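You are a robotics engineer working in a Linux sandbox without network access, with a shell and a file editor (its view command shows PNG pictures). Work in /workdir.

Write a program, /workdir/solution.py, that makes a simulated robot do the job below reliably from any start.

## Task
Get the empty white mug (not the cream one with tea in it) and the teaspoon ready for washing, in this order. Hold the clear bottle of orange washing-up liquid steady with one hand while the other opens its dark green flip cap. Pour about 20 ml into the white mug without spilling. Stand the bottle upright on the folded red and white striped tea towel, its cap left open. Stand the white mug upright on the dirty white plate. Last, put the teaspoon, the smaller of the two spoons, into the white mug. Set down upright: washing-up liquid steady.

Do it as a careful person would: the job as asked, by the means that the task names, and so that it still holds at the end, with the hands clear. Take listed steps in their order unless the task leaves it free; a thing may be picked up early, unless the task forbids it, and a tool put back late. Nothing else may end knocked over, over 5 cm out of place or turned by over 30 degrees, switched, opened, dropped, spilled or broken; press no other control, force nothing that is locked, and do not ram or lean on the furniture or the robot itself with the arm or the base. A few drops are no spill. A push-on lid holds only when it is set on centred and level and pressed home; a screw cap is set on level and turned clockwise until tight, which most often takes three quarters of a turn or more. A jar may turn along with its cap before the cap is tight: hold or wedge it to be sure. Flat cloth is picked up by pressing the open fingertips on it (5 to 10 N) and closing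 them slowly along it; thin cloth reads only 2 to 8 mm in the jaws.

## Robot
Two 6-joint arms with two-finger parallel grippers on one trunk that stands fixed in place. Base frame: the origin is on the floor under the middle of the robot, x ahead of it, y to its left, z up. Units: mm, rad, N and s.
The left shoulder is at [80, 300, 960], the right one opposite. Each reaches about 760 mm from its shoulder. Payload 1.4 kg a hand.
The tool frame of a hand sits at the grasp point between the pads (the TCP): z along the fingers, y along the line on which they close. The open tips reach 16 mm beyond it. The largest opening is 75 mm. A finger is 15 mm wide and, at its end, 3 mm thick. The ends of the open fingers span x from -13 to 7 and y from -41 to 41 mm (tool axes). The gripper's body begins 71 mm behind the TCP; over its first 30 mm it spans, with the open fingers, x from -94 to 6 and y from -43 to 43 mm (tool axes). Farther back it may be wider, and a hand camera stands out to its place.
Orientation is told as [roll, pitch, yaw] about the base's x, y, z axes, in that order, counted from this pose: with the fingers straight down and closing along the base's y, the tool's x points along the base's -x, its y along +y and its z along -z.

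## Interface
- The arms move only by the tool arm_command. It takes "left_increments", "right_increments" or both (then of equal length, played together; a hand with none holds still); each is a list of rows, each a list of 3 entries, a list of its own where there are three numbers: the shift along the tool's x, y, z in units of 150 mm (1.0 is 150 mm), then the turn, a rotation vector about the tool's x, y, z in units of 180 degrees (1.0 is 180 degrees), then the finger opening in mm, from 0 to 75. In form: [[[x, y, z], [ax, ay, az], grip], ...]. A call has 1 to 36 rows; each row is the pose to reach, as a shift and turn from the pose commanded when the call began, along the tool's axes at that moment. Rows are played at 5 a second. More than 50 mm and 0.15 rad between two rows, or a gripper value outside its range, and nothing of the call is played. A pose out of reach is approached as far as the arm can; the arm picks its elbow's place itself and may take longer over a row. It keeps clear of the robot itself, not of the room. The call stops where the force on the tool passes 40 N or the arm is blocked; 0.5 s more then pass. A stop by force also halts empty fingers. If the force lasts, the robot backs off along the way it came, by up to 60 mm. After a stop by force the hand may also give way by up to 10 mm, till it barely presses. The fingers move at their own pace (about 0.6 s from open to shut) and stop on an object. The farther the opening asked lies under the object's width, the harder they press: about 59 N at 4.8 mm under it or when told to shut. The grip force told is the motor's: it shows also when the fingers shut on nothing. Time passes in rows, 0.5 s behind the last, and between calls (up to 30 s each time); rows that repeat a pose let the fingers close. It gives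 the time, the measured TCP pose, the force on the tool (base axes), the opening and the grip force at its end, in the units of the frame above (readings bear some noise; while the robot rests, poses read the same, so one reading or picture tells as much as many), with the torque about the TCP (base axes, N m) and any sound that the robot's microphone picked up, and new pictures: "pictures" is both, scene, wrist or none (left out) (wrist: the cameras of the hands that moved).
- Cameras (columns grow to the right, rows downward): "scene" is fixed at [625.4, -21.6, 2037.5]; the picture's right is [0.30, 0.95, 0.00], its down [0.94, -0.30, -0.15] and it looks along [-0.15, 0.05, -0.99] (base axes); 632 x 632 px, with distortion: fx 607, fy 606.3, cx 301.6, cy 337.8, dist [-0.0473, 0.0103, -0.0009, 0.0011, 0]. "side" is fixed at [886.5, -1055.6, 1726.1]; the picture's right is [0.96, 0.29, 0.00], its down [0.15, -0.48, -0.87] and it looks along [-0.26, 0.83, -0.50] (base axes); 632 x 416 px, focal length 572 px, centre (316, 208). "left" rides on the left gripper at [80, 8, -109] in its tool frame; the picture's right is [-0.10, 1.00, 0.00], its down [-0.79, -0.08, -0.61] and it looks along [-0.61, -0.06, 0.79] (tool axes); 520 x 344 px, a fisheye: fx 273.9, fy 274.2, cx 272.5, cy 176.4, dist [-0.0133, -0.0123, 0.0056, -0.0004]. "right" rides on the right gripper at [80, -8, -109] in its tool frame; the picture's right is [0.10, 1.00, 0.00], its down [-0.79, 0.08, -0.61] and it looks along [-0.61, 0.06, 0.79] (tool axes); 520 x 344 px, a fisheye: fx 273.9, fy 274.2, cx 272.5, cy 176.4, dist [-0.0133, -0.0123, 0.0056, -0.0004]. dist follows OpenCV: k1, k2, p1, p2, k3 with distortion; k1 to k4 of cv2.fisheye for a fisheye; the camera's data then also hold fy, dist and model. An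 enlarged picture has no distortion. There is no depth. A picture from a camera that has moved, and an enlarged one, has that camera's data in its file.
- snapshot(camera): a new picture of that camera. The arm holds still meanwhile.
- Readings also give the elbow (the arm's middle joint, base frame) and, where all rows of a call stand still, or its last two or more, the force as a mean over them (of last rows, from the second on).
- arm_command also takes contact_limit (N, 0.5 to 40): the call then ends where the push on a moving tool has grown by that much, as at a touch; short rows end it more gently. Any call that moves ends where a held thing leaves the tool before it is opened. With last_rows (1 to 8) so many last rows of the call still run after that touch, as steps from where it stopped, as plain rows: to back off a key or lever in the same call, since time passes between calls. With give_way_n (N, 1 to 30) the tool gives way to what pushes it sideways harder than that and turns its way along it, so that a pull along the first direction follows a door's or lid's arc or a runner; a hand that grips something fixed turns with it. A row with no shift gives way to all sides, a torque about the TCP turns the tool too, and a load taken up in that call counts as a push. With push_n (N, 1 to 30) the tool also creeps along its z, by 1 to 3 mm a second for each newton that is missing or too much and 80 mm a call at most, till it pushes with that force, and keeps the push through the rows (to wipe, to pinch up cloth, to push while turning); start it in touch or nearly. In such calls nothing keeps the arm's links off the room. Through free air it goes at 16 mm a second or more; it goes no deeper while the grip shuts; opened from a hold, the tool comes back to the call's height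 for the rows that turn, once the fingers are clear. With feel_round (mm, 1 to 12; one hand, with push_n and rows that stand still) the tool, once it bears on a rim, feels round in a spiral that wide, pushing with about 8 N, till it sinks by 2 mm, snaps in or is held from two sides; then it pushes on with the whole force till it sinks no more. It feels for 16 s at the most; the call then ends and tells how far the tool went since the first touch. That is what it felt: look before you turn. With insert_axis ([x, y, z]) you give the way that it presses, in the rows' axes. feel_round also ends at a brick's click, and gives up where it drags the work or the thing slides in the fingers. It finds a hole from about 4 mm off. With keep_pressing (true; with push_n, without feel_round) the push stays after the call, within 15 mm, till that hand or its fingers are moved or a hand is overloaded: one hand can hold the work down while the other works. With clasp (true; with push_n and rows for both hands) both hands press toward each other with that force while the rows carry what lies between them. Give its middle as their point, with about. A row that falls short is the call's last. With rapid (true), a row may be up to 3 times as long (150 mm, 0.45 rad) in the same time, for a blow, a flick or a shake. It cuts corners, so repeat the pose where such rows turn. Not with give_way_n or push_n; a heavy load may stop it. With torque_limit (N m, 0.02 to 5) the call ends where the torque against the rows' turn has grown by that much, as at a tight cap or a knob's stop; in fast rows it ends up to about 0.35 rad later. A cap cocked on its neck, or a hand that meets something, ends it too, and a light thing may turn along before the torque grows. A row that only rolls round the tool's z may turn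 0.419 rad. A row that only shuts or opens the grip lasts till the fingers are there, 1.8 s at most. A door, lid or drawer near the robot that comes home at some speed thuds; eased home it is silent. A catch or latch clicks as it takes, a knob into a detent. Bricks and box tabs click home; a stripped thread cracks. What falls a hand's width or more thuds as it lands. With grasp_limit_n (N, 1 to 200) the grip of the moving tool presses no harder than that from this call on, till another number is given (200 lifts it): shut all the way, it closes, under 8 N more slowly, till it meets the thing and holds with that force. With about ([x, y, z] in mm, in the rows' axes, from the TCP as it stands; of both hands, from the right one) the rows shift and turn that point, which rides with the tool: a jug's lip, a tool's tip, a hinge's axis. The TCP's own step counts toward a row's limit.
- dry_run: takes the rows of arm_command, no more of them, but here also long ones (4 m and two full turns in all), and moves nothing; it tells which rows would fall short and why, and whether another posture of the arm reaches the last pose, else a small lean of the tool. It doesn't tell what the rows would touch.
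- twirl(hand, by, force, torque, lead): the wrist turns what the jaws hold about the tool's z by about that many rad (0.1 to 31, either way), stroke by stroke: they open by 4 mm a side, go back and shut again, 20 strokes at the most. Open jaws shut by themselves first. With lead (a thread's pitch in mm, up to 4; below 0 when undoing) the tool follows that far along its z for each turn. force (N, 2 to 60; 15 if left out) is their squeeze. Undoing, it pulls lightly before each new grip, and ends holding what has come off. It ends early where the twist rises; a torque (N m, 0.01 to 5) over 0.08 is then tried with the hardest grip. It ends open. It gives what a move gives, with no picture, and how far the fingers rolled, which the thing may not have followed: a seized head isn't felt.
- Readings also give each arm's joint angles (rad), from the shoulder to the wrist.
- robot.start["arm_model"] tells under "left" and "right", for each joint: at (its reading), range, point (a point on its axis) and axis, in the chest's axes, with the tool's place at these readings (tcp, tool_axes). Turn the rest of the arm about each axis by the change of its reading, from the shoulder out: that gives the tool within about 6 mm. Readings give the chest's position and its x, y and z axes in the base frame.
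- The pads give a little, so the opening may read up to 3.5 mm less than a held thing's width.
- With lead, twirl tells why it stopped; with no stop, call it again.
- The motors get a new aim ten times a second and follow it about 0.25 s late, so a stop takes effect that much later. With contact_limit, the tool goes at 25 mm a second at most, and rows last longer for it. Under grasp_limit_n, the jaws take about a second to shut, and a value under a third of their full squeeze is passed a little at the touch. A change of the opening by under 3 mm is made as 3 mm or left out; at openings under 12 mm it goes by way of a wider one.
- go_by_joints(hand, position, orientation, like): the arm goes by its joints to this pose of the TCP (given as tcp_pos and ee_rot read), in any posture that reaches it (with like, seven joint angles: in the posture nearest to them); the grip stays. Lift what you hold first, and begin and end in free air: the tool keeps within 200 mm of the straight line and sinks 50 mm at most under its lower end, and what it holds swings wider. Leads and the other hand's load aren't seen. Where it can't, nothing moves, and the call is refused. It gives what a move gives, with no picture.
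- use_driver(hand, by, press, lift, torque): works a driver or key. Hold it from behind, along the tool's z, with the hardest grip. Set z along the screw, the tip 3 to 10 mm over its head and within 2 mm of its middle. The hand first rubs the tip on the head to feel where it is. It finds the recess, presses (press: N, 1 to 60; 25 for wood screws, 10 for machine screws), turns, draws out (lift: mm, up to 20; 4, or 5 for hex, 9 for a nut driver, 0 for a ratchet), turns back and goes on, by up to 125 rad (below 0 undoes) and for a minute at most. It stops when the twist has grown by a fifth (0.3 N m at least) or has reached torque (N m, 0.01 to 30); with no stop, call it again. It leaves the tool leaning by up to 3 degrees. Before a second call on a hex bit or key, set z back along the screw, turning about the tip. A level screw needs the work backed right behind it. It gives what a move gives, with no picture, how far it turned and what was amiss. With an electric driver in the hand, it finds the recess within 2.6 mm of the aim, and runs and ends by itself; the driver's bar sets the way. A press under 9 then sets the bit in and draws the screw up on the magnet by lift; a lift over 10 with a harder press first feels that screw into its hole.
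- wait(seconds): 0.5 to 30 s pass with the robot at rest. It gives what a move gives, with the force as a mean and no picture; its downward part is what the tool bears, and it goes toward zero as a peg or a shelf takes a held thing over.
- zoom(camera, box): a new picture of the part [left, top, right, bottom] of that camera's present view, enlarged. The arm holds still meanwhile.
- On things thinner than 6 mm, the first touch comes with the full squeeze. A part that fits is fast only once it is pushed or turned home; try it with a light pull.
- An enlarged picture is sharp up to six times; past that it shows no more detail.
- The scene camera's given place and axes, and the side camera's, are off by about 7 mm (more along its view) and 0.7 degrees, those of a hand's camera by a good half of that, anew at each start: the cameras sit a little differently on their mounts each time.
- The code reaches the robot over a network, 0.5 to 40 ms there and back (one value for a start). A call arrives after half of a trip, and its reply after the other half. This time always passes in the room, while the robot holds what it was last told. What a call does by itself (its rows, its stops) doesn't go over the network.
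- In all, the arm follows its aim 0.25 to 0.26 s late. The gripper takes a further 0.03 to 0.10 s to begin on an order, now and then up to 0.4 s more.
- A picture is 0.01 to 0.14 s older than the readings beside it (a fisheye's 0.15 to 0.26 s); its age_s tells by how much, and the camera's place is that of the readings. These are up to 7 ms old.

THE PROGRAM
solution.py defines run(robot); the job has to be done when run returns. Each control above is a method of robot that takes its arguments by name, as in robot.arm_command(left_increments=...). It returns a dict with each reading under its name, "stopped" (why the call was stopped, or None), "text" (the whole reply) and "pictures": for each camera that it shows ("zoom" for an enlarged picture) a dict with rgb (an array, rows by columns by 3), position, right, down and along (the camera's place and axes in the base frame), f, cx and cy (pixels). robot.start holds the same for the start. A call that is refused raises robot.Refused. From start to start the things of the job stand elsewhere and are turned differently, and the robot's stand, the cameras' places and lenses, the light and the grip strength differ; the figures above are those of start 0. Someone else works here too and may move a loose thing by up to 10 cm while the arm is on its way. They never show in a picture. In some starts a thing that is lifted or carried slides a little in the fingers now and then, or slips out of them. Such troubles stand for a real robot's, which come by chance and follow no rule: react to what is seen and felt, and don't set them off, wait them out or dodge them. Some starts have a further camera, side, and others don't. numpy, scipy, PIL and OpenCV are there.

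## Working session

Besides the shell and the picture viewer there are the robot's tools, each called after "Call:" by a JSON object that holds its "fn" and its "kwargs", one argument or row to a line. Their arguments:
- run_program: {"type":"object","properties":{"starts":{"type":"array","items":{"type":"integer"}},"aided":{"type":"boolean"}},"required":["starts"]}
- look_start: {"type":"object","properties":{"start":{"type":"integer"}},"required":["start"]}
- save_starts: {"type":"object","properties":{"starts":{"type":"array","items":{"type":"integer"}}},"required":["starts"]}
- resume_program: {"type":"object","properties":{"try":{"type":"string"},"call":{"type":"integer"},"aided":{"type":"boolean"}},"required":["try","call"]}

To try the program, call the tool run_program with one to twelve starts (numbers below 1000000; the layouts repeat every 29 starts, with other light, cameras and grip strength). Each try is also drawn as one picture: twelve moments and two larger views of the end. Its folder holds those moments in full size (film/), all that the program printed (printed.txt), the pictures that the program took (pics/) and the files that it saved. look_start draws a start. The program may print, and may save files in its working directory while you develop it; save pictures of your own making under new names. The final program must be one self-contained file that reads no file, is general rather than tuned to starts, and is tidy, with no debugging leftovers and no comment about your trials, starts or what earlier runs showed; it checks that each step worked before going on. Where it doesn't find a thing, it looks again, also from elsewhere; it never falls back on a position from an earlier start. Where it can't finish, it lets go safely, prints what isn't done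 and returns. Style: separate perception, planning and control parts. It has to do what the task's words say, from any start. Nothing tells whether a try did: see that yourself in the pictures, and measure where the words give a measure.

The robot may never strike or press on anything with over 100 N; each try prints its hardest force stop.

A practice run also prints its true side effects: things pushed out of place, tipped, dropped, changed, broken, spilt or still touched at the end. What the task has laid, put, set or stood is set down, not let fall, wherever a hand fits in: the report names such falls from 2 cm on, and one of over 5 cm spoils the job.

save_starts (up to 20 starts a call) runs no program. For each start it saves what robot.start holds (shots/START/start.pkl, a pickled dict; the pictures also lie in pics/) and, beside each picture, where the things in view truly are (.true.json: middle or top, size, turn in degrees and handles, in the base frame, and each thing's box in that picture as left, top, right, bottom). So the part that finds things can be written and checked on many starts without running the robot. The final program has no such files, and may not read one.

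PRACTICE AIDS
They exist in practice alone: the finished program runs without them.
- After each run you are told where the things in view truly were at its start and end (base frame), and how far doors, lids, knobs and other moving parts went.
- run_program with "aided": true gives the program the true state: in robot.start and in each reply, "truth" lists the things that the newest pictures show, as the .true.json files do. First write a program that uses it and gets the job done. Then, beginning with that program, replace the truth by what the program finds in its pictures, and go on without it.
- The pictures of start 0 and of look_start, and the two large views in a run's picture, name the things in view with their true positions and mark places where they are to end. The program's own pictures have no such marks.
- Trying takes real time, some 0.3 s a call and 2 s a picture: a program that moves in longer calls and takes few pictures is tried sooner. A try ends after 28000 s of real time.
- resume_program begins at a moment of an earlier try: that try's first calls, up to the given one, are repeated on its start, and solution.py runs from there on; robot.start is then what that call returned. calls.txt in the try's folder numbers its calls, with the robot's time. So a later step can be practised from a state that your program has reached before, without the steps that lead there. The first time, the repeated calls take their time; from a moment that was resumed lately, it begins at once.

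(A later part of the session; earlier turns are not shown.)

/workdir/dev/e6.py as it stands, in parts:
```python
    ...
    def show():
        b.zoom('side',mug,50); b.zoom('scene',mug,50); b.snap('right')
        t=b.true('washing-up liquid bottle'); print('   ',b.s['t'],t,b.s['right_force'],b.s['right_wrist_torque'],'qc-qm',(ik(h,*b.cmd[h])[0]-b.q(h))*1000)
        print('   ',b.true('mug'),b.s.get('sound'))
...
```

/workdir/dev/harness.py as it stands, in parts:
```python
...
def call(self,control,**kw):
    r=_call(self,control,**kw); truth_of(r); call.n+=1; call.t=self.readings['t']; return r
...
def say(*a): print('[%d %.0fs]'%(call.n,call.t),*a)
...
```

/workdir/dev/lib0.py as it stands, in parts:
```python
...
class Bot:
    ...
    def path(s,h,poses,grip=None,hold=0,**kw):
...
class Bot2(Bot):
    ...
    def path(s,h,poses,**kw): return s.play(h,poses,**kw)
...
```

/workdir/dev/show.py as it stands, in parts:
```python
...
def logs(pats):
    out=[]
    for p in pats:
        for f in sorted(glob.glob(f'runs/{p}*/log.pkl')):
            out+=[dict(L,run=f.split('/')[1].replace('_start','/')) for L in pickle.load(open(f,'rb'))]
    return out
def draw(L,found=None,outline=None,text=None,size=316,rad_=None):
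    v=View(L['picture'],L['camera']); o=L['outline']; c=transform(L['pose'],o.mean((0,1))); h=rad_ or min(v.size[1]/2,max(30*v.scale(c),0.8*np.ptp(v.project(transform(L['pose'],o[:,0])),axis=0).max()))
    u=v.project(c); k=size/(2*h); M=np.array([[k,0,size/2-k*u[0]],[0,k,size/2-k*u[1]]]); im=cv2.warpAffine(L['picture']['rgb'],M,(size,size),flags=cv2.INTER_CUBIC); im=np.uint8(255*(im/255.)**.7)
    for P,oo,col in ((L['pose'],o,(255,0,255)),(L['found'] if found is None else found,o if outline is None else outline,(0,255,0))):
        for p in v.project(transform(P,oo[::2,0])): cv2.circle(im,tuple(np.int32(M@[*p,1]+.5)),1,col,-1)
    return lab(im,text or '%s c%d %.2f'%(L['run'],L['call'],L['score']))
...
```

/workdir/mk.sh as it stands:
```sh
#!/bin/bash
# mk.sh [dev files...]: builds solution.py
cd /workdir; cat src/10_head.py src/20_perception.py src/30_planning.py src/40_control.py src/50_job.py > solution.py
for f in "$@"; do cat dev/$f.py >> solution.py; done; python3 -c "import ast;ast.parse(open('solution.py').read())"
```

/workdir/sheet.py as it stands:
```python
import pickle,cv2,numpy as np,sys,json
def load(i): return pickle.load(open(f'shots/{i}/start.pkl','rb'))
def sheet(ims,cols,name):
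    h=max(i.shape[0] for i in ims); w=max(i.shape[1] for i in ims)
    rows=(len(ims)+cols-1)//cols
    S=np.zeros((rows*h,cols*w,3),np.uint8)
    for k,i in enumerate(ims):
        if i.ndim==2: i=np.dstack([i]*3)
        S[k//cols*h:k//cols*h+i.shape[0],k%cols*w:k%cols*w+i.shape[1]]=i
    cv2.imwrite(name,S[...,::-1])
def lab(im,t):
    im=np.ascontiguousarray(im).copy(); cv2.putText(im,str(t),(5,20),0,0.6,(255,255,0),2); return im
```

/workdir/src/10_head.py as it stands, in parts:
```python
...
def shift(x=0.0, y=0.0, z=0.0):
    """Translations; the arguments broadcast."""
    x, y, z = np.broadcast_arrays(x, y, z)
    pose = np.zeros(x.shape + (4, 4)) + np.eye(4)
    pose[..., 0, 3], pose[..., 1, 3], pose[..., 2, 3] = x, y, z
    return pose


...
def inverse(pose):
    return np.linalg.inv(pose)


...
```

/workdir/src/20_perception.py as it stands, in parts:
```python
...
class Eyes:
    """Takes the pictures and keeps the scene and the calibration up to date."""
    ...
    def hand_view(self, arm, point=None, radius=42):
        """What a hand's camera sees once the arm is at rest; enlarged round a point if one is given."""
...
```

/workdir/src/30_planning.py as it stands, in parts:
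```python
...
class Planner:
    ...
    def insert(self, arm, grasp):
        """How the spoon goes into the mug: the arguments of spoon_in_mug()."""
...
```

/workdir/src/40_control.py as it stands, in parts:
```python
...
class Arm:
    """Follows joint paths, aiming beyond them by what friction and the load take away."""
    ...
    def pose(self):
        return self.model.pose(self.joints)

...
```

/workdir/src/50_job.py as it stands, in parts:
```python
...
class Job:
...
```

View /workdir/view/a.png

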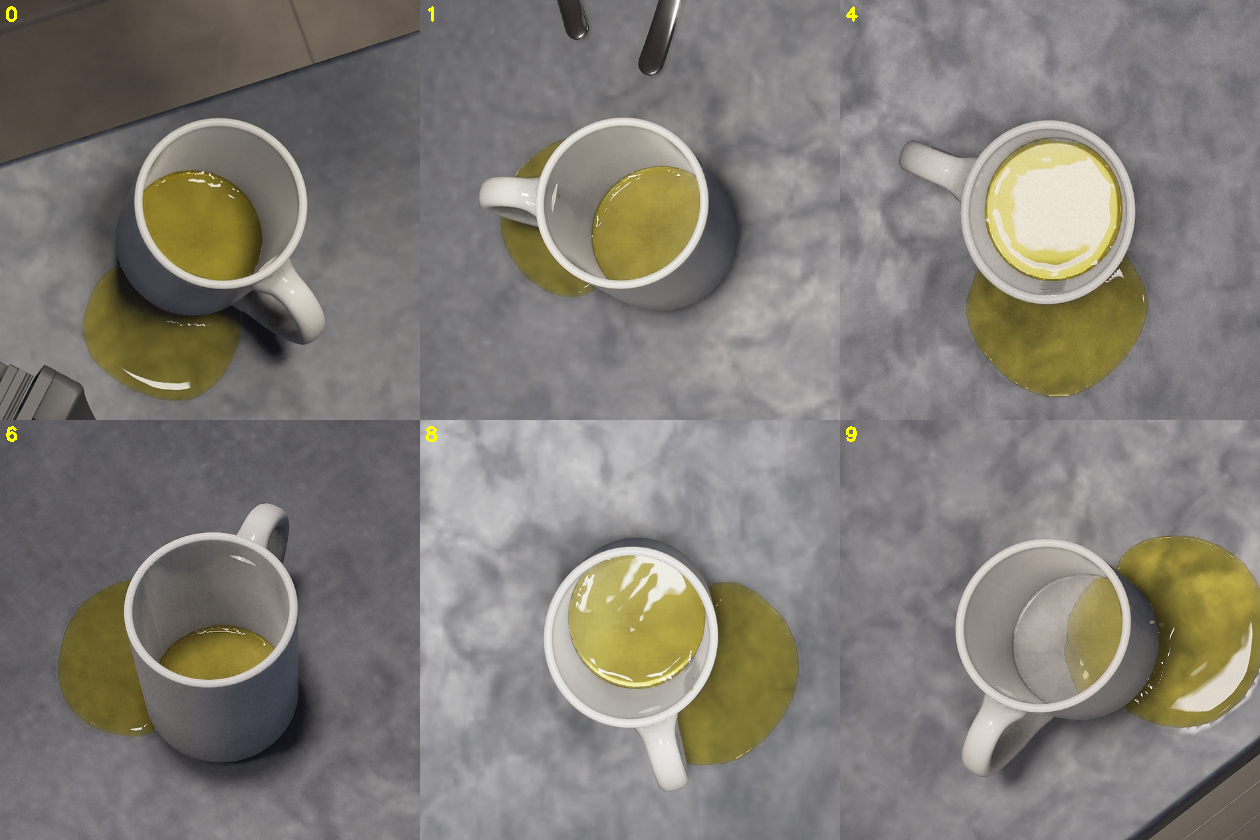

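```bash
cd /workdir && cat > dev/p1.py <<'EOF'

# pour beside the mug so that the report tells the amount
_pouring=pouring
def pouring(spot,tilt):
    return _pouring(spot@shift(0,112,0),tilt)
Eyes.watch_pouring=lambda s,a:None
_beat=Arm.beat
def beat(self,poses):
    t=call.t; a=np.degrees(np.arccos((self.pose@inverse(self.grasp))[2,2])); _beat(self,poses); say('BEAT rows',len(poses),'dt %.2f'%(self.link.readings['t']-t),'tilt before %.1f after %.1f'%(a,np.degrees(np.arccos((self.pose@inverse(self.grasp))[2,2]))))
Arm.beat=beat
def level(e):
    arm=[a for a in e.arms if a.held=='bottle'][0]; e.link.call('wait',seconds=1.5); v=e.hand_view(arm); b=arm.pose@inverse(arm.grasp)
    LOG.append(dict(name='level',picture=v.picture,camera=v.camera,pose=b,call=call.n,truth=dict(TRUTH)))
_cf2=Eyes.confirm
def cf2(self,*a): level(self); _cf2(self,*a)
Eyes.confirm=cf2
_pour=Job.pour
def pour(self):
    _pour(self); level(self.eyes); raise SystemExit
Job.pour=pour
EOF
./mk.sh harness p1
python3 - <<'EOF'
import sys; sys.path.insert(0,'dev'); sys.argv=['x']
exec(open('dev/show.py').read().split("if __name__")[0])
Ls=[L for L in logs(['038_start1','038_start8']) if L['name']=='cap']
sheet([draw(L) for L in Ls[:15]],5,'view/a.png')
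EOF
grep -n "open_cap" runs/038_start1/trace.txt | cut -c1-250 | head -30; grep -n "open_cap" runs/038_start8/trace.txt | cut -c1-250 | sed -n 14,40p
```

```text
9:18 31.1 r 3 fingers<grip<hold<open_cap<run at [ 324.7 -299.1 1179.8] y0 p21 lag [ 0.3 -1.9 -0.9] [-0.9 -0.3  0.6 -0.6 -1.  -0.4] q [  0 -39 108  42  90   0] w 0.0 b [-0.4  0.3  0.  -0.2 -0.4 -0.2] F [ 0.3 -0.8  2.1] gap 75.0  
11:22 37.3 r 7 go<grip<hold<open_cap at [ 513.9   60.  1028.1] y36 p1 lag [2.6 1.5 0.2] [-0.1  0.8 -0.2 -1.6 -0.2 -0.5] q [ 39  22 110 -41  92  -1] w 0.0 b [-0.2  0.1  0.1 -0.2 -0.1  0. ] F [-4.4 -2.7  1.1] gap 75.0  
17:32 46.8 r 3 fingers<grip<hold<open_cap<run at [ 565.6  100.1 1024.7] y32 p2 lag [-0.4 -1.   5.8] [-0.  -0.6  0.2 -0.4  0.  -0.2] q [ 39  35  90 -33  97   2] w 0.0 b [ 0.1  0.  -0.3 -0.1  0.2 -0.1] F [ 1.3  2.9 -0.9] gap 45.1  
23:38 56.7 r 9 carry<set_down<hold<open_cap at [ 590.9   93.4 1060.4] y0 p1 lag [ 1.   3.9 30.3] [ 0.3 -0.3 -2.  -3.4  0.5 -0.2] q [ 47  47  62 -16 138   2] w 2.5 b [ 0.1  0.8  0.6 -0.7  0.  -0.1] F [-5.9 -6.6 -4.5] gap 45.1  bottle@[ 575   94 1040] 
30:45 64.4 r 3 fingers<release<let_go<hold<open_cap<run at [ 592.4   91.2 1021.3] y-1 p0 lag [  3.3   0.4 -13.4] [-0.2  1.7 -1.2  1.2  0.1  0.2] q [ 47  49  68 -27 138   2] w 0.0 b [ 0.1  1.1  0.3 -0.9  0.1  0. ] F [-0.3 -0.4  0.7] gap 75.0  
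32:47 70.9 r 19 go<withdraw<let_go<hold<open_cap at [ 322.4 -301.4 1174.4] y0 p21 lag [ 1.   1.2 -0.7] [ 0.5  0.4 -0.2  0.2  0.3 -0. ] q [  0 -40 109  42  89   0] w 0.0 b [ 0.   0.3  0.2 -0.7 -0.   0. ] F [1.8 1.6 3.4] gap 75.0  
33:53 75.5 l 3 fingers<grip<hold<open_cap<run at [ 324.6  297.8 1179.3] y0 p21 lag [-0.5  1.3 -1.7] [-0.4 -0.7  1.  -0.8 -0.1  0.2] q [  0 -39 108  42  90   0] w 0.0 b [-0.1 -0.1  0.5 -0.3 -0.1 -0. ] F [0.3 0.  1. ] gap 75.0  
35:57 81.3 l 8 go<grip<hold<open_cap at [ 537.1   89.5 1030.1] y8 p0 lag [ 2.  -0.4  0.3] [-0.2  0.4 -0.1 -0.8 -0.4 -0.2] q [ 37  18 116 -45 135  -1] w 0.0 b [-0.2 -0.1  0.2 -0.1 -0.2 -0.2] F [-4.9  1.9 -0.1] gap 75.0  
39:65 88.6 l 3 fingers<grip<hold<open_cap<run at [ 588.7   99.2 1032.2] y7 p0 lag [ 2.3  1.2 -2.9] [-0.2  0.6 -0.3 -0.  -0.  -0.2] q [ 31  25 107 -41 129  -2] w 0.0 b [ 0.1  0.1 -0.1 -0.1  0.1 -0.1] F [-4.7  1.3 -0.4] gap 46.2  
43:69 98.5 l 20 carry<set_down<open_cap<run at [ 487.4   59.5 1063.5] y-75 p0 lag [ 5.7  1.1 21.8] [-0.4 -0.2 -2.  -2.6 -0.7  0.1] q [ 11  15 113 -38  25  -2] w 2.8 b [ 0.   1.   0.4 -0.9  0.  -0. ] F [-8.9  0.1 -4. ] gap 45.8  bottle@[ 482   59 1037
45:71 100.9 l 3 touch_down<set_down<open_cap at [ 489.3   60.1 1044.3] y-76 p0 lag [ 3.5  1.3 15. ] [-0.3 -0.3 -0.7 -2.9 -0.6 -0.7] q [ 11  17 115 -44  25  -2] w 2.8 b [-0.1  1.   0.2 -0.8 -0.1 -0.1] F [-0.1 -0.2 -1. ] gap 45.8  bottle@[ 485   60 101
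46:72 102.0 l 3 touch_down<set_down<open_cap at [ 489.7   59.8 1038.2] y-76 p0 lag [ 3.2  1.6 15.9] [-0.3 -0.6 -0.5 -3.2 -0.3 -0.3] q [ 11  18 115 -44  25  -2] w 2.8 b [-0.1  1.   0.2 -0.8 -0.1 -0.1] F [-0.8 -0.5 -2. ] gap 45.8  bottle@[ 485   60 101
47:73 103.1 l 3 touch_down<set_down<open_cap at [ 489.5   61.7 1034.3] y-76 p0 lag [ 4.9  0.1 14.8] [-0.1 -0.3 -0.7 -3.1  0.4  0.1] q [ 11  19 116 -46  25  -2] w 2.8 b [-0.1  1.   0.2 -0.8 -0.1 -0.1] F [ 0.4 -1.3 -2. ] gap 45.8  bottle@[ 485   61 100
48:74 104.3 l 3 touch_down<set_down<open_cap at [ 488.4   59.5 1034.1] y-76 p0 lag [ 4.6 -1.1 10. ] [ 0.1  0.2 -0.3 -3.5  0.4 -0.6] q [ 11  19 116 -46  25  -2] w 2.8 b [-0.1  1.   0.2 -0.8 -0.1 -0.1] F [-1.2  0.1  0.5] gap 45.8  bottle@[ 485   61 100
50:76 106.3 r 3 fingers<open_cap<run<run<<module><_run_code at [ 321.6 -301.4 1173.1] y0 p21 lag [1.8 1.2 0.7] [ 0.4  0.5 -0.4  0.   0.1 -0. ] q [  0 -40 109  42  89   0] w 0.0 b [ 0.4  0.6 -0.3 -0.5  0.3  0.2] F [ 0.5 -0.3  0.1] gap 60.1  
51:77 109.0 r 11 go<look_at<open_cap<run<run at [ 445.   -76.3 1091.9] y70 p26 lag [-0.1  1.6  0.9] [ 0.1  0.1 -0.  -0.3 -0.5 -0.3] q [ 16   7  89  34  43 -27] w 0.0 b [ 0.4  0.6 -0.3 -0.5  0.3  0.2] F [-3.1 -1.2 -0.7] gap 60.1  
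52:80 111.6 r 5 go<open_cap<run<run<<module> at [ 479.9    2.2 1124.3] y84 p7 lag [ 0.8  3.4 -0.7] [ 0.3  0.7 -0.6 -0.5 -0.4 -0. ] q [19 19 83  3 26 -9] w 0.0 b [ 0.1  0.1  0.1 -0.1  0.1  0.1] F [-5.9 -1.8 -2.5] gap 60.1  
53:83 113.5 r 1 glide<settle<open_cap<run at [ 480.     5.6 1122.2] y84 p7 lag [2.6 3.6 0. ] [ 0.4  0.6 -0.6 -0.5  0.4 -0.3] q [ 19  20  83   3  26 -10] w 0.0 b [ 0.1  0.2 -0.  -0.  -0.  -0.1] F [-3.7 -3.  -1.3] gap 60.1  
54:84 115.4 r 7 glide<open_cap<run<run at [ 482.9   48.8 1118.1] y84 p7 lag [ 2.8  2.2 -0.3] [ 0.2  0.5 -0.4 -0.6  0.5  0. ] q [24 24 78  1 30 -7] w 0.0 b [ 0.1  0.1 -0.1 -0.   0.  -0. ] F [-4.7 -3.5 -2.3] gap 60.1  
55:87 117.2 r 1 glide<settle<open_cap<run at [ 486.4   47.6 1118.1] y84 p7 lag [ 4.  -0.1  0.1] [-0.1  0.4 -0.3 -0.7  0.3 -0.1] q [24 24 78  1 31 -8] w 0.0 b [ 0.   0.  -0.  -0.   0.1 -0.2] F [-7.9 -3.8 -3.6] gap 60.1  
56:88 117.9 r 1 glide<settle<open_cap<run at [ 485.4   46.5 1116.1] y84 p7 lag [-2.  -0.1  5.7] [ 0.  -0.4 -0.3  0.2 -0.4  0. ] q [24 24 79  0 30 -7] w 0.0 b [ 0.1 -0.   0.1 -0.1 -0.   0. ] F [ 4.5  2.4 -0.4] gap 60.1  
57:89 118.6 r 1 glide<settle<open_cap<run at [ 483.7   48.7 1118.7] y84 p7 lag [-0.5  2.9 -1.1] [ 0.3  0.6 -0.7  0.5 -0.3 -0.5] q [24 24 78  1 30 -7] w 0.0 b [ 0.1  0.  -0.3  0.3 -0.  -0.2] F [-5.3 -2.1 -2.5] gap 60.1  
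58:90 119.3 r 1 glide<settle<open_cap<run at [ 487.3   48.5 1123.9] y84 p6 lag [ 0.6 -0.  -3.6] [-0.1  0.4 -0.1  0.2 -0.3 -0.2] q [24 24 77  0 30 -7] w 0.0 b [ 0.1  0.  -0.3  0.1  0.  -0.1] F [3.5 1.5 1.2] gap 60.1  
59:91 120.8 r 3 fingers<open_cap<run<run<<module><_run_code at [ 488.1   48.  1123.8] y84 p6 lag [-0.2  0.5 -3.6] [ 0.1  0.3  0.   0.4 -0.1 -0.2] q [24 25 77  0 30 -7] w 0.0 b [ 0.1 -0.   0.1  0.4  0.1 -0. ] F [-2.3 -1.2  0.1] gap 0.0  
70:111 151.4 l 3 fingers<grip<hold<open_cap<run at [ 324.6  300.3 1179.8] y0 p21 lag [-0.3 -1.7 -1.5] [ 0.7 -0.6  1.  -0.8  0.6  0.3] q [  0 -39 108  43  90   0] w 0.0 b [ 0.4  0.1  0.2 -0.2  0.2  0.1] F [0.7 1.2 1.2] gap 74.8  
72:115 156.8 l 5 go<grip<hold<open_cap at [ 476.4  110.3 1031.5] y-74 p0 lag [-1.9 -2.7 -6.2] [ 0.3  0.8  0.3 -0.7 -0.5  0.2] q [  4  15 121 -45  19   0] w 0.0 b [ 0.3 -0.1  0.  -0.   0.2  0.1] F [ 0.2 -0.2  1.7] gap 74.8  
77:124 164.8 l 3 fingers<grip<hold<open_cap<run at [ 494.1   64.9 1028.1] y-75 p0 lag [ 3.6  1.7 -1.4] [-0.3  0.5 -0.7  0.5 -0.1 -0.7] q [ 10  20 115 -44  24  -1] w 0.0 b [-0.   0.2 -0.5  0.1 -0.1 -0.3] F [-3.3  0.6  1.3] gap 45.8  
81:128 171.5 l 4 carry<set_down<open_cap<run at [ 459.1   49.8 1059.8] y-79 p0 lag [-1.4 -1.9 24.6] [ 0.3 -1.8 -0.7 -2.7 -0.2 -0.1] q [ 13  12 117 -39  23  -1] w 2.7 b [ 0.1  0.8  0.4 -0.8 -0.2  0.2] F [ 2.3 -1.3 -6.8] gap 45.8  bottle@[ 455   48 103
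83:130 174.0 l 3 touch_down<set_down<open_cap at [ 459.3   51.3 1038.8] y-79 p0 lag [ 3.6 -0.2 14.1] [-0.1 -0.4 -0.5 -3.1 -0.  -0.5] q [ 13  14 119 -43  23  -1] w 2.5 b [ 0.1  0.5  0.3 -0.4 -0.  -0.2] F [ 0.2  0.5 -0.9] gap 45.8  bottle@[ 454   48 10
84:131 175.1 l 3 touch_down<set_down<open_cap at [ 458.4   49.7 1031.8] y-79 p0 lag [ 4.5 -1.4 16.2] [ 0.1 -0.5 -0.7 -3.2  0.3 -0.6] q [ 13  15 120 -44  24  -1] w 2.5 b [ 0.1  0.5  0.3 -0.4 -0.  -0.2] F [ 0.4 -0.5 -0.7] gap 45.8  bottle@[ 454   48 10
30:51 69.1 r 1 glide<settle<open_cap<run at [ 419.  -228.4 1135. ] y47 p4 lag [-3.1  2.2 -0.1] [ 0.1 -0.4  0.2  0.3 -0.5  0. ] q [-10 -20 125  -5  32 -13] w 0.0 b [-0.1  0.   0.   0.  -0.2 -0.1] F [ 0.6 -0.4 -0.8] gap 60.0  
31:52 69.8 r 1 glide<settle<open_cap<run at [ 421.4 -228.7 1136.8] y47 p4 lag [0.8 1.1 2.8] [ 0.1  0.3 -0.4 -0.4 -0.5 -0.3] q [-10 -20 125  -6  32 -13] w 0.0 b [-0.1  0.  -0.1 -0.1 -0.2 -0.2] F [-4.9  0.7 -4.4] gap 60.0  
32:53 70.7 r 1 glide<settle<open_cap<run at [ 418.4 -227.  1133.5] y48 p4 lag [-2.7  0.8  2.3] [-0.1 -0.6  0.3 -0.2 -0.3  0.2] q [-10 -20 125  -5  31 -13] w 0.0 b [-0.1 -0.1 -0.  -0.  -0.2 -0.1] F [-0.2 -0.6 -2.7] gap 60.0  
33:54 71.8 r 3 glide<settle<open_cap<run at [ 421.1 -230.9 1140.6] y47 p3 lag [-0.1 -1.1  6.3] [-0.1 -0.4 -0.5 -0.1  0.2 -0.2] q [-10 -21 125  -6  32 -13] w 0.0 b [-0.2 -0.1 -0.1 -0.4 -0.1 -0.1] F [-0.7  0.6 -1.7] gap 60.0  
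34:55 73.2 r 3 fingers<open_cap<run<run<<module><_run_code at [ 420.1 -229.7 1140.9] y47 p3 lag [ 0.9 -2.3  6. ] [-0.2 -0.4 -0.4 -0.3  0.6 -0.1] q [-10 -21 125  -6  31 -13] w 0.0 b [-0.1 -0.  -0.1  0.  -0.1  0. ] F [ 0.8 -1.   0.3] gap 28.5  
35:56 78.2 r 24 open_cap<run<run<<module> at [ 434.4 -230.5 1142. ] y55 p20 lag [ 3.7 -4.9 -0.8] [-0.4  4.1 -6.5  7.9  1.  -0.5] q [-10   0  90  43  31 -13] w 0.0 b [-0.1 -0.  -0.1  0.  -0.1  0. ] F [ 0.2  1.  -0.1] gap 0.0 stopped in row 21 (right h
48:83 120.0 r 3 fingers<grip<hold<open_cap<run at [ 321.5 -298.9 1178. ] y0 p21 lag [ 1.2 -0.7 -0.6] [-0.7 -0.1  0.4 -0.6 -0.9 -0. ] q [  0 -40 108  43  90   0] w 0.0 b [-0.3  0.3 -0.2  0.2 -0.5  0. ] F [ 0.6 -0.2  1.9] gap 75.0  
50:87 125.0 r 7 go<grip<hold<open_cap at [ 373.8 -209.6 1121.8] y-17 p-1 lag [-0.4  0.7 -2.8] [ 0.1  0.   0.6 -0.6 -0.1 -0. ] q [ 42 -30 141 -23 150  -4] w 0.0 b [-0.2  0.2 -0.2  0.  -0.5 -0.1] F [-1.  -0.2  2.9] gap 75.0  
57:98 135.2 r 3 fingers<grip<hold<open_cap<run at [ 409.6 -224.5 1119.2] y-18 p-1 lag [-0.3  2.4  3. ] [ 0.5  0.1 -0.3 -0.5  0.5 -0. ] q [ 34 -24 138 -27 143  -3] w 0.0 b [ 0.3 -0.2 -0.1 -0.1  0.1  0.1] F [-1.9 -1.6  0.5] gap 33.0  
66:117 162.3 l 3 fingers<grip<hold<open_cap<run at [ 321.3  301.  1182.3] y0 p21 lag [ 8.7 -4.1  0.8] [ 2.3  2.3 -1.4 -0.1  2.1 -0.9] q [  0 -40 107  43  89   0] w 0.0 b [ 1.8  2.8 -2.3  0.7  2.2 -0.5] F [ 0.2 -0.2  2.4] gap 75.0  
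68:121 169.3 l 8 go<grip<hold<open_cap at [ 416.1 -186.9 1060.1] y-97 p-1 lag [ -2.5  -1.5 -25.6] [ 0.1  2.   0.6  0.4 -1.  -0.3] q [ 40  37  83 -34  33   4] w 0.0 b [ 0.7  2.4 -1.8  1.4  0.7 -0.7] F [ 0.  -0.5  1.5] gap 75.0  
77:134 182.2 l 3 fingers<grip<hold<open_cap<run at [ 407.9 -227.8 1054.3] y-97 p-1 lag [  3.3  -0.5 -25.9] [-0.2  2.3 -0.6  2.1 -0.6 -1. ] q [ 44  43  74 -30  36   4] w 0.0 b [-0.1  1.8 -0.8  1.7 -0.7 -0.6] F [-1.7  0.9  1.2] gap 45.6  
78:135 183.6 r 3 fingers<open_cap<run<run<<module><_run_code at [ 320.9 -297.1 1186.7] y-1 p21 lag [-3.9 -2.6 19.7] [-5.  -3.1  1.  -3.8 -6.5  2. ] q [  4 -39 106  44  94  -2] w 0.0 b [-2.8 -2.3 -0.7 -2.5 -3.7  1.3] F [-0.2 -0.2  2.3] gap 60.0  
79:136 185.1 r 5 go<look_at<open_cap<run<run at [ 313.1 -272.7 1102.4] y17 p22 lag [ 3.3  4.1 20.7] [-1.9 -2.2  1.2 -5.6 -3.9  3.2] q [ -4 -48 128  33  70 -14] w 0.0 b [-2.8 -2.3 -0.7 -2.5 -3.7  1.3] F [1.  2.1 4. ] gap 60.0  
80:139 188.3 r 7 go<open_cap<run<run<<module> at [ 368.9 -265.4 1136.5] y39 p7 lag [ 0.7  1.6 22.9] [ -1.5  -1.3   3.1 -13.8  -3.1  10. ] q [-18 -34 128  10  33 -19] w 0.0 b [-2.3 -2.   0.  -3.8 -3.6  2.4] F [-0.4  0.3  4.1] gap 60.0  
81:142 190.8 r 4 glide<settle<open_cap<run at [ 368.7 -262.4 1139.4] y39 p5 lag [-2.2  2.9 26.6] [ -1.3  -1.7   2.8 -13.9  -2.5  10.5] q [-18 -35 130   5  32 -16] w 0.0 b [-2.  -1.9  1.3 -8.6 -3.5  6. ] F [-0.9  0.4 -1.8] gap 60.0  
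82:143 192.0 r 3 glide<settle<open_cap<run at [ 372.1 -262.1 1139.3] y39 p5 lag [-0.1  2.2 23.4] [ -1.1  -1.2   3.2 -14.6  -2.1  10.6] q [-18 -34 130   3  32 -14] w 0.0 b [ -1.7  -1.6   1.9 -11.   -3.2   8.1] F [ 0.1 -0.1  1.2] gap 60.0  
83:144 193.1 r 3 glide<settle<open_cap<run at [ 371.3 -260.1 1141.7] y39 p4 lag [-2.2  2.1 27.2] [ -1.2  -1.7   3.  -14.6  -1.9  10.6] q [-17 -34 131   2  32 -13] w 0.0 b [ -1.6  -1.6   2.3 -12.5  -2.8   9.2] F [ 1.6 -0.9  1.9] gap 60.0  
84:145 193.8 r 1 glide<settle<open_cap<run at [ 375.1 -261.3 1137.9] y39 p4 lag [-1.1  1.6 26.6] [ -1.2  -1.4   2.7 -14.1  -1.7  10.7] q [-17 -33 131   0  33 -13] w 0.0 b [ -1.5  -1.4   2.4 -13.3  -2.5   9.7] F [-2.1 -0.5  1.7] gap 60.0  
85:146 195.6 r 6 glide<open_cap<run<run at [ 406.8 -250.3 1149.8] y39 p2 lag [-1.8  0.4 32.9] [ -1.2  -1.    1.  -11.7  -1.6   8.7] q [-13 -27 128  -5  37  -9] w 0.0 b [ -1.5  -1.6   2.3 -13.4  -2.3  10. ] F [-0.5 -0.6 -0.4] gap 60.0  
86:147 197.7 r 8 glide<open_cap<run<run at [ 457.  -259.  1147.7] y39 p2 lag [ 1.7 -1.4 36.7] [ -0.9  -0.4  -0.4 -10.2  -0.7   7.8] q [-12 -15 121 -11  37  -9] w 0.0 b [ -1.5  -1.6   1.9 -12.3  -2.1   9.2] F [-3.2  0.1 -1.3] gap 60.0  
87:148 199.1 r 4 glide<open_cap<run<run at [ 434.2 -281.2 1170.7] y39 p4 lag [-7.  -2.2 37.3] [ -2.1  -2.2   1.6 -12.9  -2.7  10.2] q [-17 -18 115   1  33 -14] w 0.0 b [ -1.5  -1.6   1.9 -12.3  -2.1   9.2] F [ 1.6  0.8 -2. ] gap 60.0  
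88:149 201.4 r 9 go<open_cap<run<run<<module> at [ 346.7 -290.4 1203.7] y0 p13 lag [-8.4 -3.5 19.5] [-4.  -3.   0.8 -2.8 -4.9  3.1] q [  2 -39 109  33  92   7] w 0.0 b [ -1.7  -1.6   2.  -12.9  -2.2   9.9] F [ 1.3 -2.2  0.3] gap 60.0  
```

View /workdir/view/a.png

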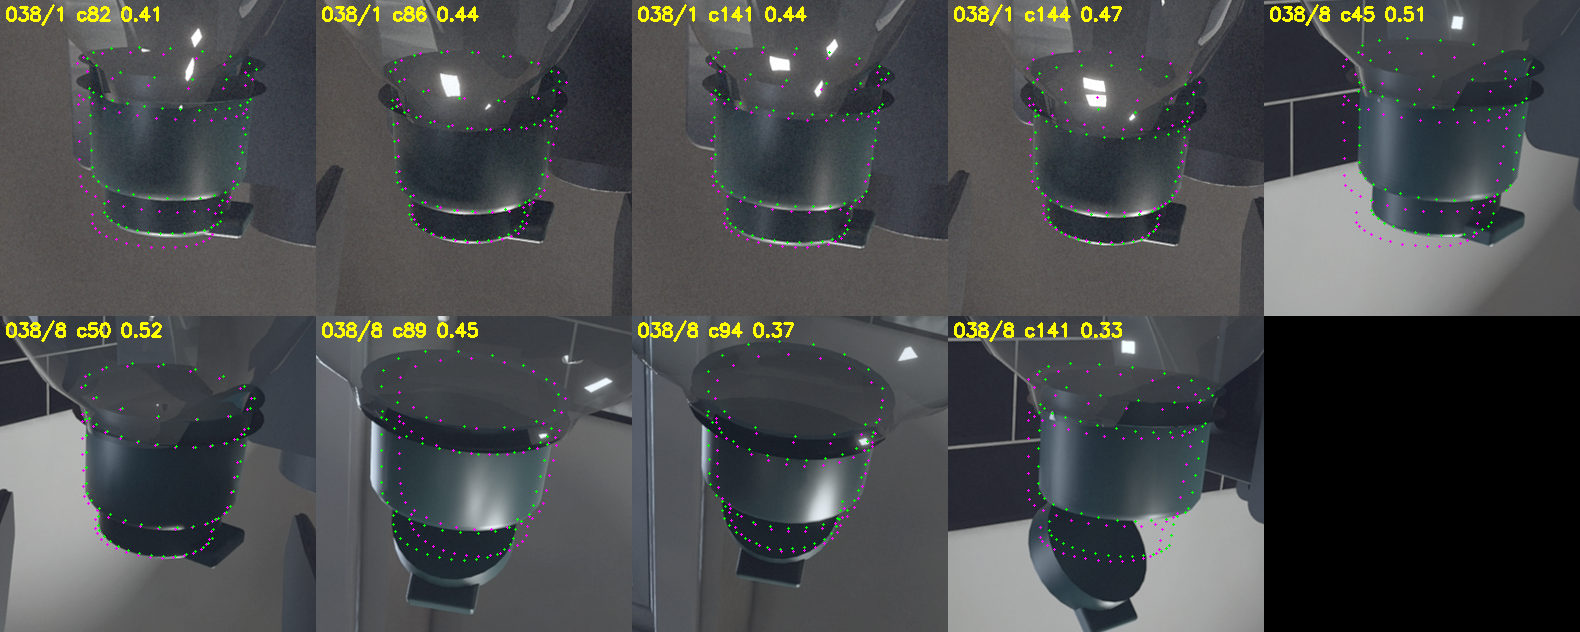

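```bash
cd /workdir && sed -n 24,70p runs/038_start8/trace.txt | cut -c1-330 | sed 's/<open_cap<run[^ ]*//; s/  */ /g'; sed -n 50,70p runs/038_start8/calls.txt | cut -c1-200
```

```text
39 57.8 r 3 fingers at [ 322.4 -299.8 1177.2] y0 p21 lag [ 0.6 -1.1 0.7] [-0.5 -0. 0.1 -0.3 -0.4 -0.1] q [ 0 -40 109 42 89 0] w 0.0 b [-0.3 0.1 -0. 0. -0.2 -0. ] F [1.2 0.3 2.3] gap 60.0 
40 59.5 r 6 go<look_at at [ 312.8 -301.5 1107.3] y27 p23 lag [-1.3 -0.5 -2.2] [-0.7 0.1 0.2 0.5 -0.9 -0.7] q [-24 -39 121 44 43 -33] w 0.0 b [-0.3 0.1 -0. 0. -0.2 -0. ] F [2.1 0.4 4. ] gap 60.0 
43 62.5 r 6 go at [ 393.5 -264. 1142.3] y47 p5 lag [ 1.2 1.7 -3. ] [ 0.3 0.4 0.6 -1.5 -0.3 0.9] q [-19 -24 124 2 23 -18] w 0.0 b [-0.4 -0.2 -0.1 0. -0.4 -0.2] F [-2.5 1. -1.4] gap 60.0 
46 64.4 r 1 glide<settle at [ 393.3 -261. 1141.6] y47 p4 lag [-1.3 0.7 -0.1] [ 0.1 -0.4 0.4 -0.2 0. -0. ] q [-19 -24 125 1 23 -17] w 0.0 b [-0.2 -0.1 0. -0.5 -0.2 0.2] F [ 1.4 -2.2 -0.1] gap 60.0 
47 65.2 r 1 glide<settle at [ 392.4 -260.3 1139.5] y47 p4 lag [ 1.4 0.2 -0. ] [ 0.1 0.6 -0.6 0.5 -0.4 -0.7] q [-19 -24 125 1 23 -17] w 0.0 b [-0.2 -0. -0. -0.1 -0.2 -0.1] F [-2.6 1.4 -2.3] gap 60.0 
48 67.1 r 7 glide at [ 421.5 -229.9 1138.5] y47 p4 lag [2.1 0.3 0.8] [ 0.1 0.5 -0.3 -0.4 0.1 0.3] q [-10 -20 125 -6 32 -13] w 0.0 b [-0.2 0.1 -0.1 -0.1 -0.1 -0.2] F [-0.6 -0.5 0.5] gap 60.0 
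51 69.1 r 1 glide<settle at [ 419. -228.4 1135. ] y47 p4 lag [-3.1 2.2 -0.1] [ 0.1 -0.4 0.2 0.3 -0.5 0. ] q [-10 -20 125 -5 32 -13] w 0.0 b [-0.1 0. 0. 0. -0.2 -0.1] F [ 0.6 -0.4 -0.8] gap 60.0 
52 69.8 r 1 glide<settle at [ 421.4 -228.7 1136.8] y47 p4 lag [0.8 1.1 2.8] [ 0.1 0.3 -0.4 -0.4 -0.5 -0.3] q [-10 -20 125 -6 32 -13] w 0.0 b [-0.1 0. -0.1 -0.1 -0.2 -0.2] F [-4.9 0.7 -4.4] gap 60.0 
53 70.7 r 1 glide<settle at [ 418.4 -227. 1133.5] y48 p4 lag [-2.7 0.8 2.3] [-0.1 -0.6 0.3 -0.2 -0.3 0.2] q [-10 -20 125 -5 31 -13] w 0.0 b [-0.1 -0.1 -0. -0. -0.2 -0.1] F [-0.2 -0.6 -2.7] gap 60.0 
54 71.8 r 3 glide<settle at [ 421.1 -230.9 1140.6] y47 p3 lag [-0.1 -1.1 6.3] [-0.1 -0.4 -0.5 -0.1 0.2 -0.2] q [-10 -21 125 -6 32 -13] w 0.0 b [-0.2 -0.1 -0.1 -0.4 -0.1 -0.1] F [-0.7 0.6 -1.7] gap 60.0 
55 73.2 r 3 fingers at [ 420.1 -229.7 1140.9] y47 p3 lag [ 0.9 -2.3 6. ] [-0.2 -0.4 -0.4 -0.3 0.6 -0.1] q [-10 -21 125 -6 31 -13] w 0.0 b [-0.1 -0. -0.1 0. -0.1 0. ] F [ 0.8 -1. 0.3] gap 28.5 
56 78.2 r 24 open_cap<run<run<<module> at [ 434.4 -230.5 1142. ] y55 p20 lag [ 3.7 -4.9 -0.8] [-0.4 4.1 -6.5 7.9 1. -0.5] q [-10 0 90 43 31 -13] w 0.0 b [-0.1 -0. -0.1 0. -0.1 0. ] F [ 0.2 1. -0.1] gap 0.0 stopped in row 21 (right hand): the held thing left the tool; the commanded pose is now the measured one 
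57 79.7 r 3 fingers<clear_hands<run<run<<module><_run_code at [ 434.4 -230.5 1142. ] y55 p20 lag [-0.1 -0.1 0.7] [-0.1 -0. -0.1 0. -0.1 0. ] q [-10 0 90 43 31 -13] w 0.0 b [-0.1 -0. -0.1 0. -0.1 0. ] F [-0.9 0.3 0.1] gap 39.9 
58 81.8 r 8 glide<withdraw<clear_hands<run at [ 434.8 -232.5 1190.7] y55 p20 lag [ 0.5 -0.5 0. ] [-0.1 0.3 -0.4 0.4 -0.2 -0. ] q [-10 3 73 55 31 -13] w 0.0 b [-0.1 -0. -0.1 0. -0.1 0. ] F [-3.2 2.5 -2.5] gap 39.9 
59 84.4 r 10 go<withdraw<clear_hands<run<run at [ 321.4 -298.3 1179.3] y0 p21 lag [ 1.1 -0.2 -0.8] [-0.4 -0. 0.4 -0.5 -0.6 0.1] q [ 0 -40 108 42 90 0] w 0.0 b [ 0. -0.1 -0. -0.1 -0.3 0.2] F [1.4 0.6 4. ] gap 39.9 
60 85.8 l 3 fingers<release<let_go<clear_hands<run<run at [ 418. -225.2 1046.4] y-100 p-2 lag [ -1.1 -1. -17.8] [ 0.1 1.4 0.1 0.7 -0.4 0.1] q [ 42 47 70 -32 31 5] w 0.0 b [-0.1 0.9 0.4 -0.7 -0.2 0.2] F [-0.1 -0.2 -0.4] gap 75.0 
61 87.9 l 8 glide<withdraw<let_go<clear_hands at [ 429.4 -175.6 1056.9] y-100 p-2 lag [-0.6 2.1 -6.6] [-0.2 0.1 0.3 1.1 -0.6 -0.3] q [ 37 41 80 -37 27 6] w 0.0 b [-0.1 0.9 0.4 -0.7 -0.2 0.2] F [ 6.6 -5.7 -0.8] gap 75.0 
62 92.3 l 18 go<withdraw<let_go<clear_hands<run at [ 316.3 304.1 1172.4] y0 p21 lag [ 6.1 -2.2 -4. ] [ 2.8 2.7 -1.8 1.5 3.4 -0.7] q [ -3 -42 111 42 86 0] w 0.0 b [-0. 0.8 0.1 0.5 -0.2 -0.2] F [ 1.3 -1.9 3.4] gap 75.0 
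66 96.8 l 8 search<survey<run<run at [ 382. 159.4 1115.6] y-21 p58 lag [ 5. -3.4 -6.3] [ 0.5 3.2 -2.8 1.9 0.7 -0.4] q [24 5 70 73 91 0] w 0.0 b [ 1.5 2. -1.1 0.7 1.4 -0.3] F [-4.2 3.3 -5.8] gap 75.0 
71 101.8 l 8 search<survey<run<run at [ 321.4 300.5 1175.8] y0 p21 lag [ 7.3 -2.2 0.4] [ 2.1 2.4 -1.8 0.6 2.4 -0.5] q [ -1 -40 109 42 88 0] w 0.0 b [ 0.9 2.3 -1.7 1.1 0.9 -0.2] F [0.5 0.5 3.6] gap 75.0 
75 105.2 l 8 go<look_at<calibrate<run<run at [ 405.9 412.8 1081.2] y19 p58 lag [ 5. 0.4 -0.4] [ 1.3 2.6 -3.3 2.2 2.5 0.3] q [-17 4 79 64 90 1] w 0.0 b [ 1.6 2.6 -2. 1.1 1.8 -0.5] F [-5.3 -3.5 -5.1] gap 75.0 
78 108.6 l 8 go<calibrate<run<run<<module> at [ 318.9 300.6 1180.4] y0 p21 lag [ 9.1 -3.8 -0.3] [ 2.3 2.5 -1.5 0.1 2.1 -0.9] q [ 0 -40 108 43 89 0] w 0.0 b [ 1.6 2.4 -2.4 1.4 2. -0.3] F [1. 1.5 1.3] gap 75.0 
79 111.3 r 11 go<look_at<calibrate<run<run at [ 395.8 -86.8 1015.2] y30 p61 lag [ 1.4 3.6 -0.1] [ 0.4 0.8 -1. 0.3 0.1 -0. ] q [32 11 86 54 90 2] w 0.0 b [-0.3 0.2 -0. -0. -0.6 -0. ] F [0.4 0.5 0.6] gap 39.9 
82 115.6 r 12 go<calibrate<run<run<<module> at [ 322. -298.5 1178.2] y0 p21 lag [ 0.7 -1.2 -0.7] [-0.8 -0.1 0.4 -0.5 -1. -0.1] q [ 0 -40 108 43 90 0] w 0.0 b [-0.1 0.3 -0.3 0.4 -0.4 -0.2] F [ 1.2 -2.4 3.6] gap 39.9 
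83 120.0 r 3 fingers<grip<hold at [ 321.5 -298.9 1178. ] y0 p21 lag [ 1.2 -0.7 -0.6] [-0.7 -0.1 0.4 -0.6 -0.9 -0. ] q [ 0 -40 108 43 90 0] w 0.0 b [-0.3 0.3 -0.2 0.2 -0.5 0. ] F [ 0.6 -0.2 1.9] gap 75.0 
84 121.8 r 5 go<look_at<grip<hold at [ 329.8 -210.8 1095. ] y-10 p22 lag [ 1.8 2.9 -1.6] [ 0.1 0.5 0.1 -0.7 -0.2 0.2] q [ 40 -34 124 33 136 25] w 0.0 b [-0.3 0.3 -0.2 0.2 -0.5 0. ] F [-0.7 -0.6 0.8] gap 75.0 
87 125.0 r 7 go<grip<hold<open_cap at [ 373.8 -209.6 1121.8] y-17 p-1 lag [-0.4 0.7 -2.8] [ 0.1 0. 0.6 -0.6 -0.1 -0. ] q [ 42 -30 141 -23 150 -4] w 0.0 b [-0.2 0.2 -0.2 0. -0.5 -0.1] F [-1. -0.2 2.9] gap 75.0 
90 127.3 r 3 glide<settle<grip at [ 366.7 -210.5 1121.6] y-18 p-1 lag [-3.3 0.1 -0.3] [ 0.5 -0.9 0.4 0.5 0.3 0.5] q [ 44 -31 142 -25 152 -3] w 0.0 b [ 0.1 -0.2 -0. -0.1 -0.1 0.1] F [ 2. -0.6 0.9] gap 75.0 
91 128.1 r 1 glide<settle<grip at [ 365.3 -210.5 1118.6] y-18 p-1 lag [-2.9 -0.3 -0.8] [ 0.5 -0.7 0.2 0.8 0.4 0.2] q [ 44 -31 142 -23 152 -3] w 0.0 b [ 0.2 -0.3 -0. 0.5 -0.1 0.2] F [ 0.6 1.7 -0.1] gap 75.0 
92 130.0 r 7 glide<grip<hold at [ 411.9 -224.3 1120.3] y-18 p-1 lag [1.2 1.6 4.6] [ 0. 0.1 -0.4 -0.6 -0.3 0.1] q [ 33 -24 138 -26 142 -4] w 0.0 b [ 0.2 -0.2 -0.1 0.4 -0. 0. ] F [-4. -0.9 -2.8] gap 75.0 
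95 132.2 r 2 glide<settle<grip at [ 408.2 -224.3 1121.2] y-18 p-2 lag [-2.4 0.4 -0. ] [ 0.3 -0.7 0.5 0.1 0.1 0.7] q [ 34 -24 139 -27 143 -3] w 0.0 b [ 0.2 -0.3 -0. 0.1 0. 0.2] F [ 2.6 -0.1 1.5] gap 75.0 
96 132.9 r 1 glide<settle<grip at [ 408.8 -224.7 1116.4] y-18 p-1 lag [ 0.3 1. -5.1] [0.1 0.4 0.3 0.2 0.1 0.2] q [ 34 -24 139 -26 142 -3] w 0.0 b [ 0.1 -0.3 -0. 0.4 -0.1 0.3] F [-1.3 -0.1 1.6] gap 75.0 
97 133.6 r 1 glide<settle<grip at [ 408.8 -225.2 1117.3] y-19 p-1 lag [0.4 3.1 4.9] [ 0.5 0.2 -0.5 -0.8 0.4 -0.2] q [ 34 -24 139 -26 143 -3] w 0.0 b [ 0.2 -0.2 -0.1 0. 0.2 0.1] F [-1.4 -1.7 -1.1] gap 75.0 
98 135.2 r 3 fingers<grip<hold at [ 409.6 -224.5 1119.2] y-18 p-1 lag [-0.3 2.4 3. ] [ 0.5 0.1 -0.3 -0.5 0.5 -0. ] q [ 34 -24 138 -27 143 -3] w 0.0 b [ 0.3 -0.2 -0.1 -0.1 0.1 0.1] F [-1.9 -1.6 0.5] gap 33.0 
99 137.5 r 12 glide<lift<lift<carry at [ 405.8 -225.8 1159. ] y-19 p-3 lag [-2.8 0. 27.9] [ 0.3 -1.1 -2.6 -0.8 0.1 0.1] q [ 34 -26 132 -21 143 -3] w 2.9 b [ 0.3 -0.2 -0.1 -0.1 0.1 0.1] F [-0.8 -1.4 -0.6] gap 12.9 stopped in row 10 (right hand): the held thing left the tool; the commanded pose is now the measured one bottl
100 139.0 r 3 fingers<release<let_go<clear_hands<run<run at [ 405.7 -226.2 1159. ] y-19 p-3 lag [-3.7 -0.3 32.5] [ 0.3 -1.6 -2. -2.9 -0.1 0.4] q [ 34 -26 132 -21 143 -3] w 0.0 b [ 0.3 -0.2 -0.1 -0.1 0.1 0.1] F [ 0.1 -1. 0.4] gap 75.0 
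101 141.1 r 8 glide<withdraw<let_go<clear_hands at [ 357.7 -212.6 1139.7] y-19 p1 lag [-2.9 -0. 27.3] [ 0.8 -1.6 -0.5 -6.8 0.6 -2.7] q [ 45 -32 134 -9 154 -2] w 0.0 b [ 0.3 -0.2 -0.1 -0.1 0.1 0.1] F [ 3.1 0.5 -1. ] gap 75.0 
102 143.6 r 9 go<withdraw<let_go<clear_hands<run at [ 332. -297.4 1177.9] y-1 p22 lag [-7.1 -2.4 23.1] [-4.3 -3.3 0.1 -2.7 -5.8 1.9] q [ 4 -37 107 42 95 -3] w 0.0 b [ 0.4 -0.7 -0.5 -3.7 0.2 -1.1] F [-0.5 1.5 -2.2] gap 75.0 
109 150.2 l 8 go<look_at<calibrate<run<run at [ 402. 411.1 1080.9] y20 p59 lag [10.1 2.3 0.7] [ 1.1 3.2 -4. 1.6 2.1 0.1] q [-17 3 79 65 91 1] w 0.0 b [ 1.8 2.7 -2.2 1. 2.2 -0.4] F [-6.6 -2.7 -6.1] gap 75.0 
112 153.5 l 8 go<calibrate<run<run<<module> at [ 321.2 301.3 1183.1] y0 p21 lag [ 8.8 -4.3 -0.1] [ 2.4 2.3 -1.3 -0.1 2.1 -0.9] q [ 0 -40 107 43 89 0] w 0.0 b [ 1.6 2.7 -2.9 1. 2. -0.3] F [ 0.1 -0.3 4.2] gap 75.0 
113 156.4 r 11 go<look_at<calibrate<run<run at [391.5 -76.2 994.6] y12 p63 lag [11.6 10.4 37. ] [ 0. -1.5 -4.7 -0. -0.5 0.1] q [ 35 13 86 54 100 25] w 0.0 b [-1.9 -1.7 0. -3.5 -2.7 0.5] F [-1.2 0.2 2.1] gap 75.0 
116 160.6 r 12 go<calibrate<run<run<<module> at [ 321. -296.8 1187.5] y0 p21 lag [-4.1 -2.9 19. ] [-5. -3.2 1.2 -4. -6.4 2.1] q [ 4 -39 105 44 94 -2] w 0.0 b [-0.8 -1.9 -2.1 -1.5 -1.4 0.1] F [0.6 1.8 2.2] gap 75.0 
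117 162.3 l 3 fingers<grip<hold at [ 321.3 301. 1182.3] y0 p21 lag [ 8.7 -4.1 0.8] [ 2.3 2.3 -1.4 -0.1 2.1 -0.9] q [ 0 -40 107 43 89 0] w 0.0 b [ 1.8 2.8 -2.3 0.7 2.2 -0.5] F [ 0.2 -0.2 2.4] gap 75.0 
118 165.7 l 14 go<look_at<grip<hold at [ 382.1 -106.9 1110.8] y-78 p22 lag [ 3.5 -4. -12.7] [-0.2 2.5 -1.8 1.6 -1.1 -1.3] q [ 43 13 82 20 57 -19] w 0.0 b [ 1.8 2.8 -2.3 0.7 2.2 -0.5] F [-3.5 3.4 -2.5] gap 75.0 
121 169.3 l 8 go<grip<hold<open_cap at [ 416.1 -186.9 1060.1] y-97 p-1 lag [ -2.5 -1.5 -25.6] [ 0.1 2. 0.6 0.4 -1. -0.3] q [ 40 37 83 -34 33 4] w 0.0 b [ 0.7 2.4 -1.8 1.4 0.7 -0.7] F [ 0. -0.5 1.5] gap 75.0 
124 171.6 l 3 glide<settle<grip at [ 415.8 -185.3 1052.5] y-97 p-1 lag [-0. 1.1 -9.3] [-0.2 0.8 -0.4 1.4 -1.2 -1. ] q [ 40 38 84 -36 32 4] w 0.0 b [ 0.3 2. -0.9 1.2 0. -0.7] F [ 3.4 -3.3 -0.1] gap 75.0 
125 172.8 l 3 glide<settle<grip at [ 415.2 -184. 1051.4] y-97 p-1 lag [-0.6 1.9 -8.8] [-0.3 0.6 -0.5 2.3 -1.3 -1. ] q [ 39 37 84 -35 32 4] w 0.0 b [ 0.2 1.6 -0.9 1.6 -0.4 -0.7] F [ 3.8 -3. -0.7] gap 75.0 
50 68.2 s zoom
51 69.1 s arm_command
52 69.8 s arm_command
53 70.7 s arm_command
54 71.8 s arm_command
55 73.2 s arm_command
56 78.2 s arm_command
57 79.7 s arm_command
58 81.8 s arm_command
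59 84.4 s arm_command
60 85.8 s arm_command
61 87.9 s arm_command
62 92.3 s arm_command
63 92.3 s snapshot
64 93.1 s zoom
65 93.9 s zoom
66 96.8 s arm_command
67 97.8 s wait
68 97.8 s snapshot
69 99.0 s wait
70 99.0 s zoom
```

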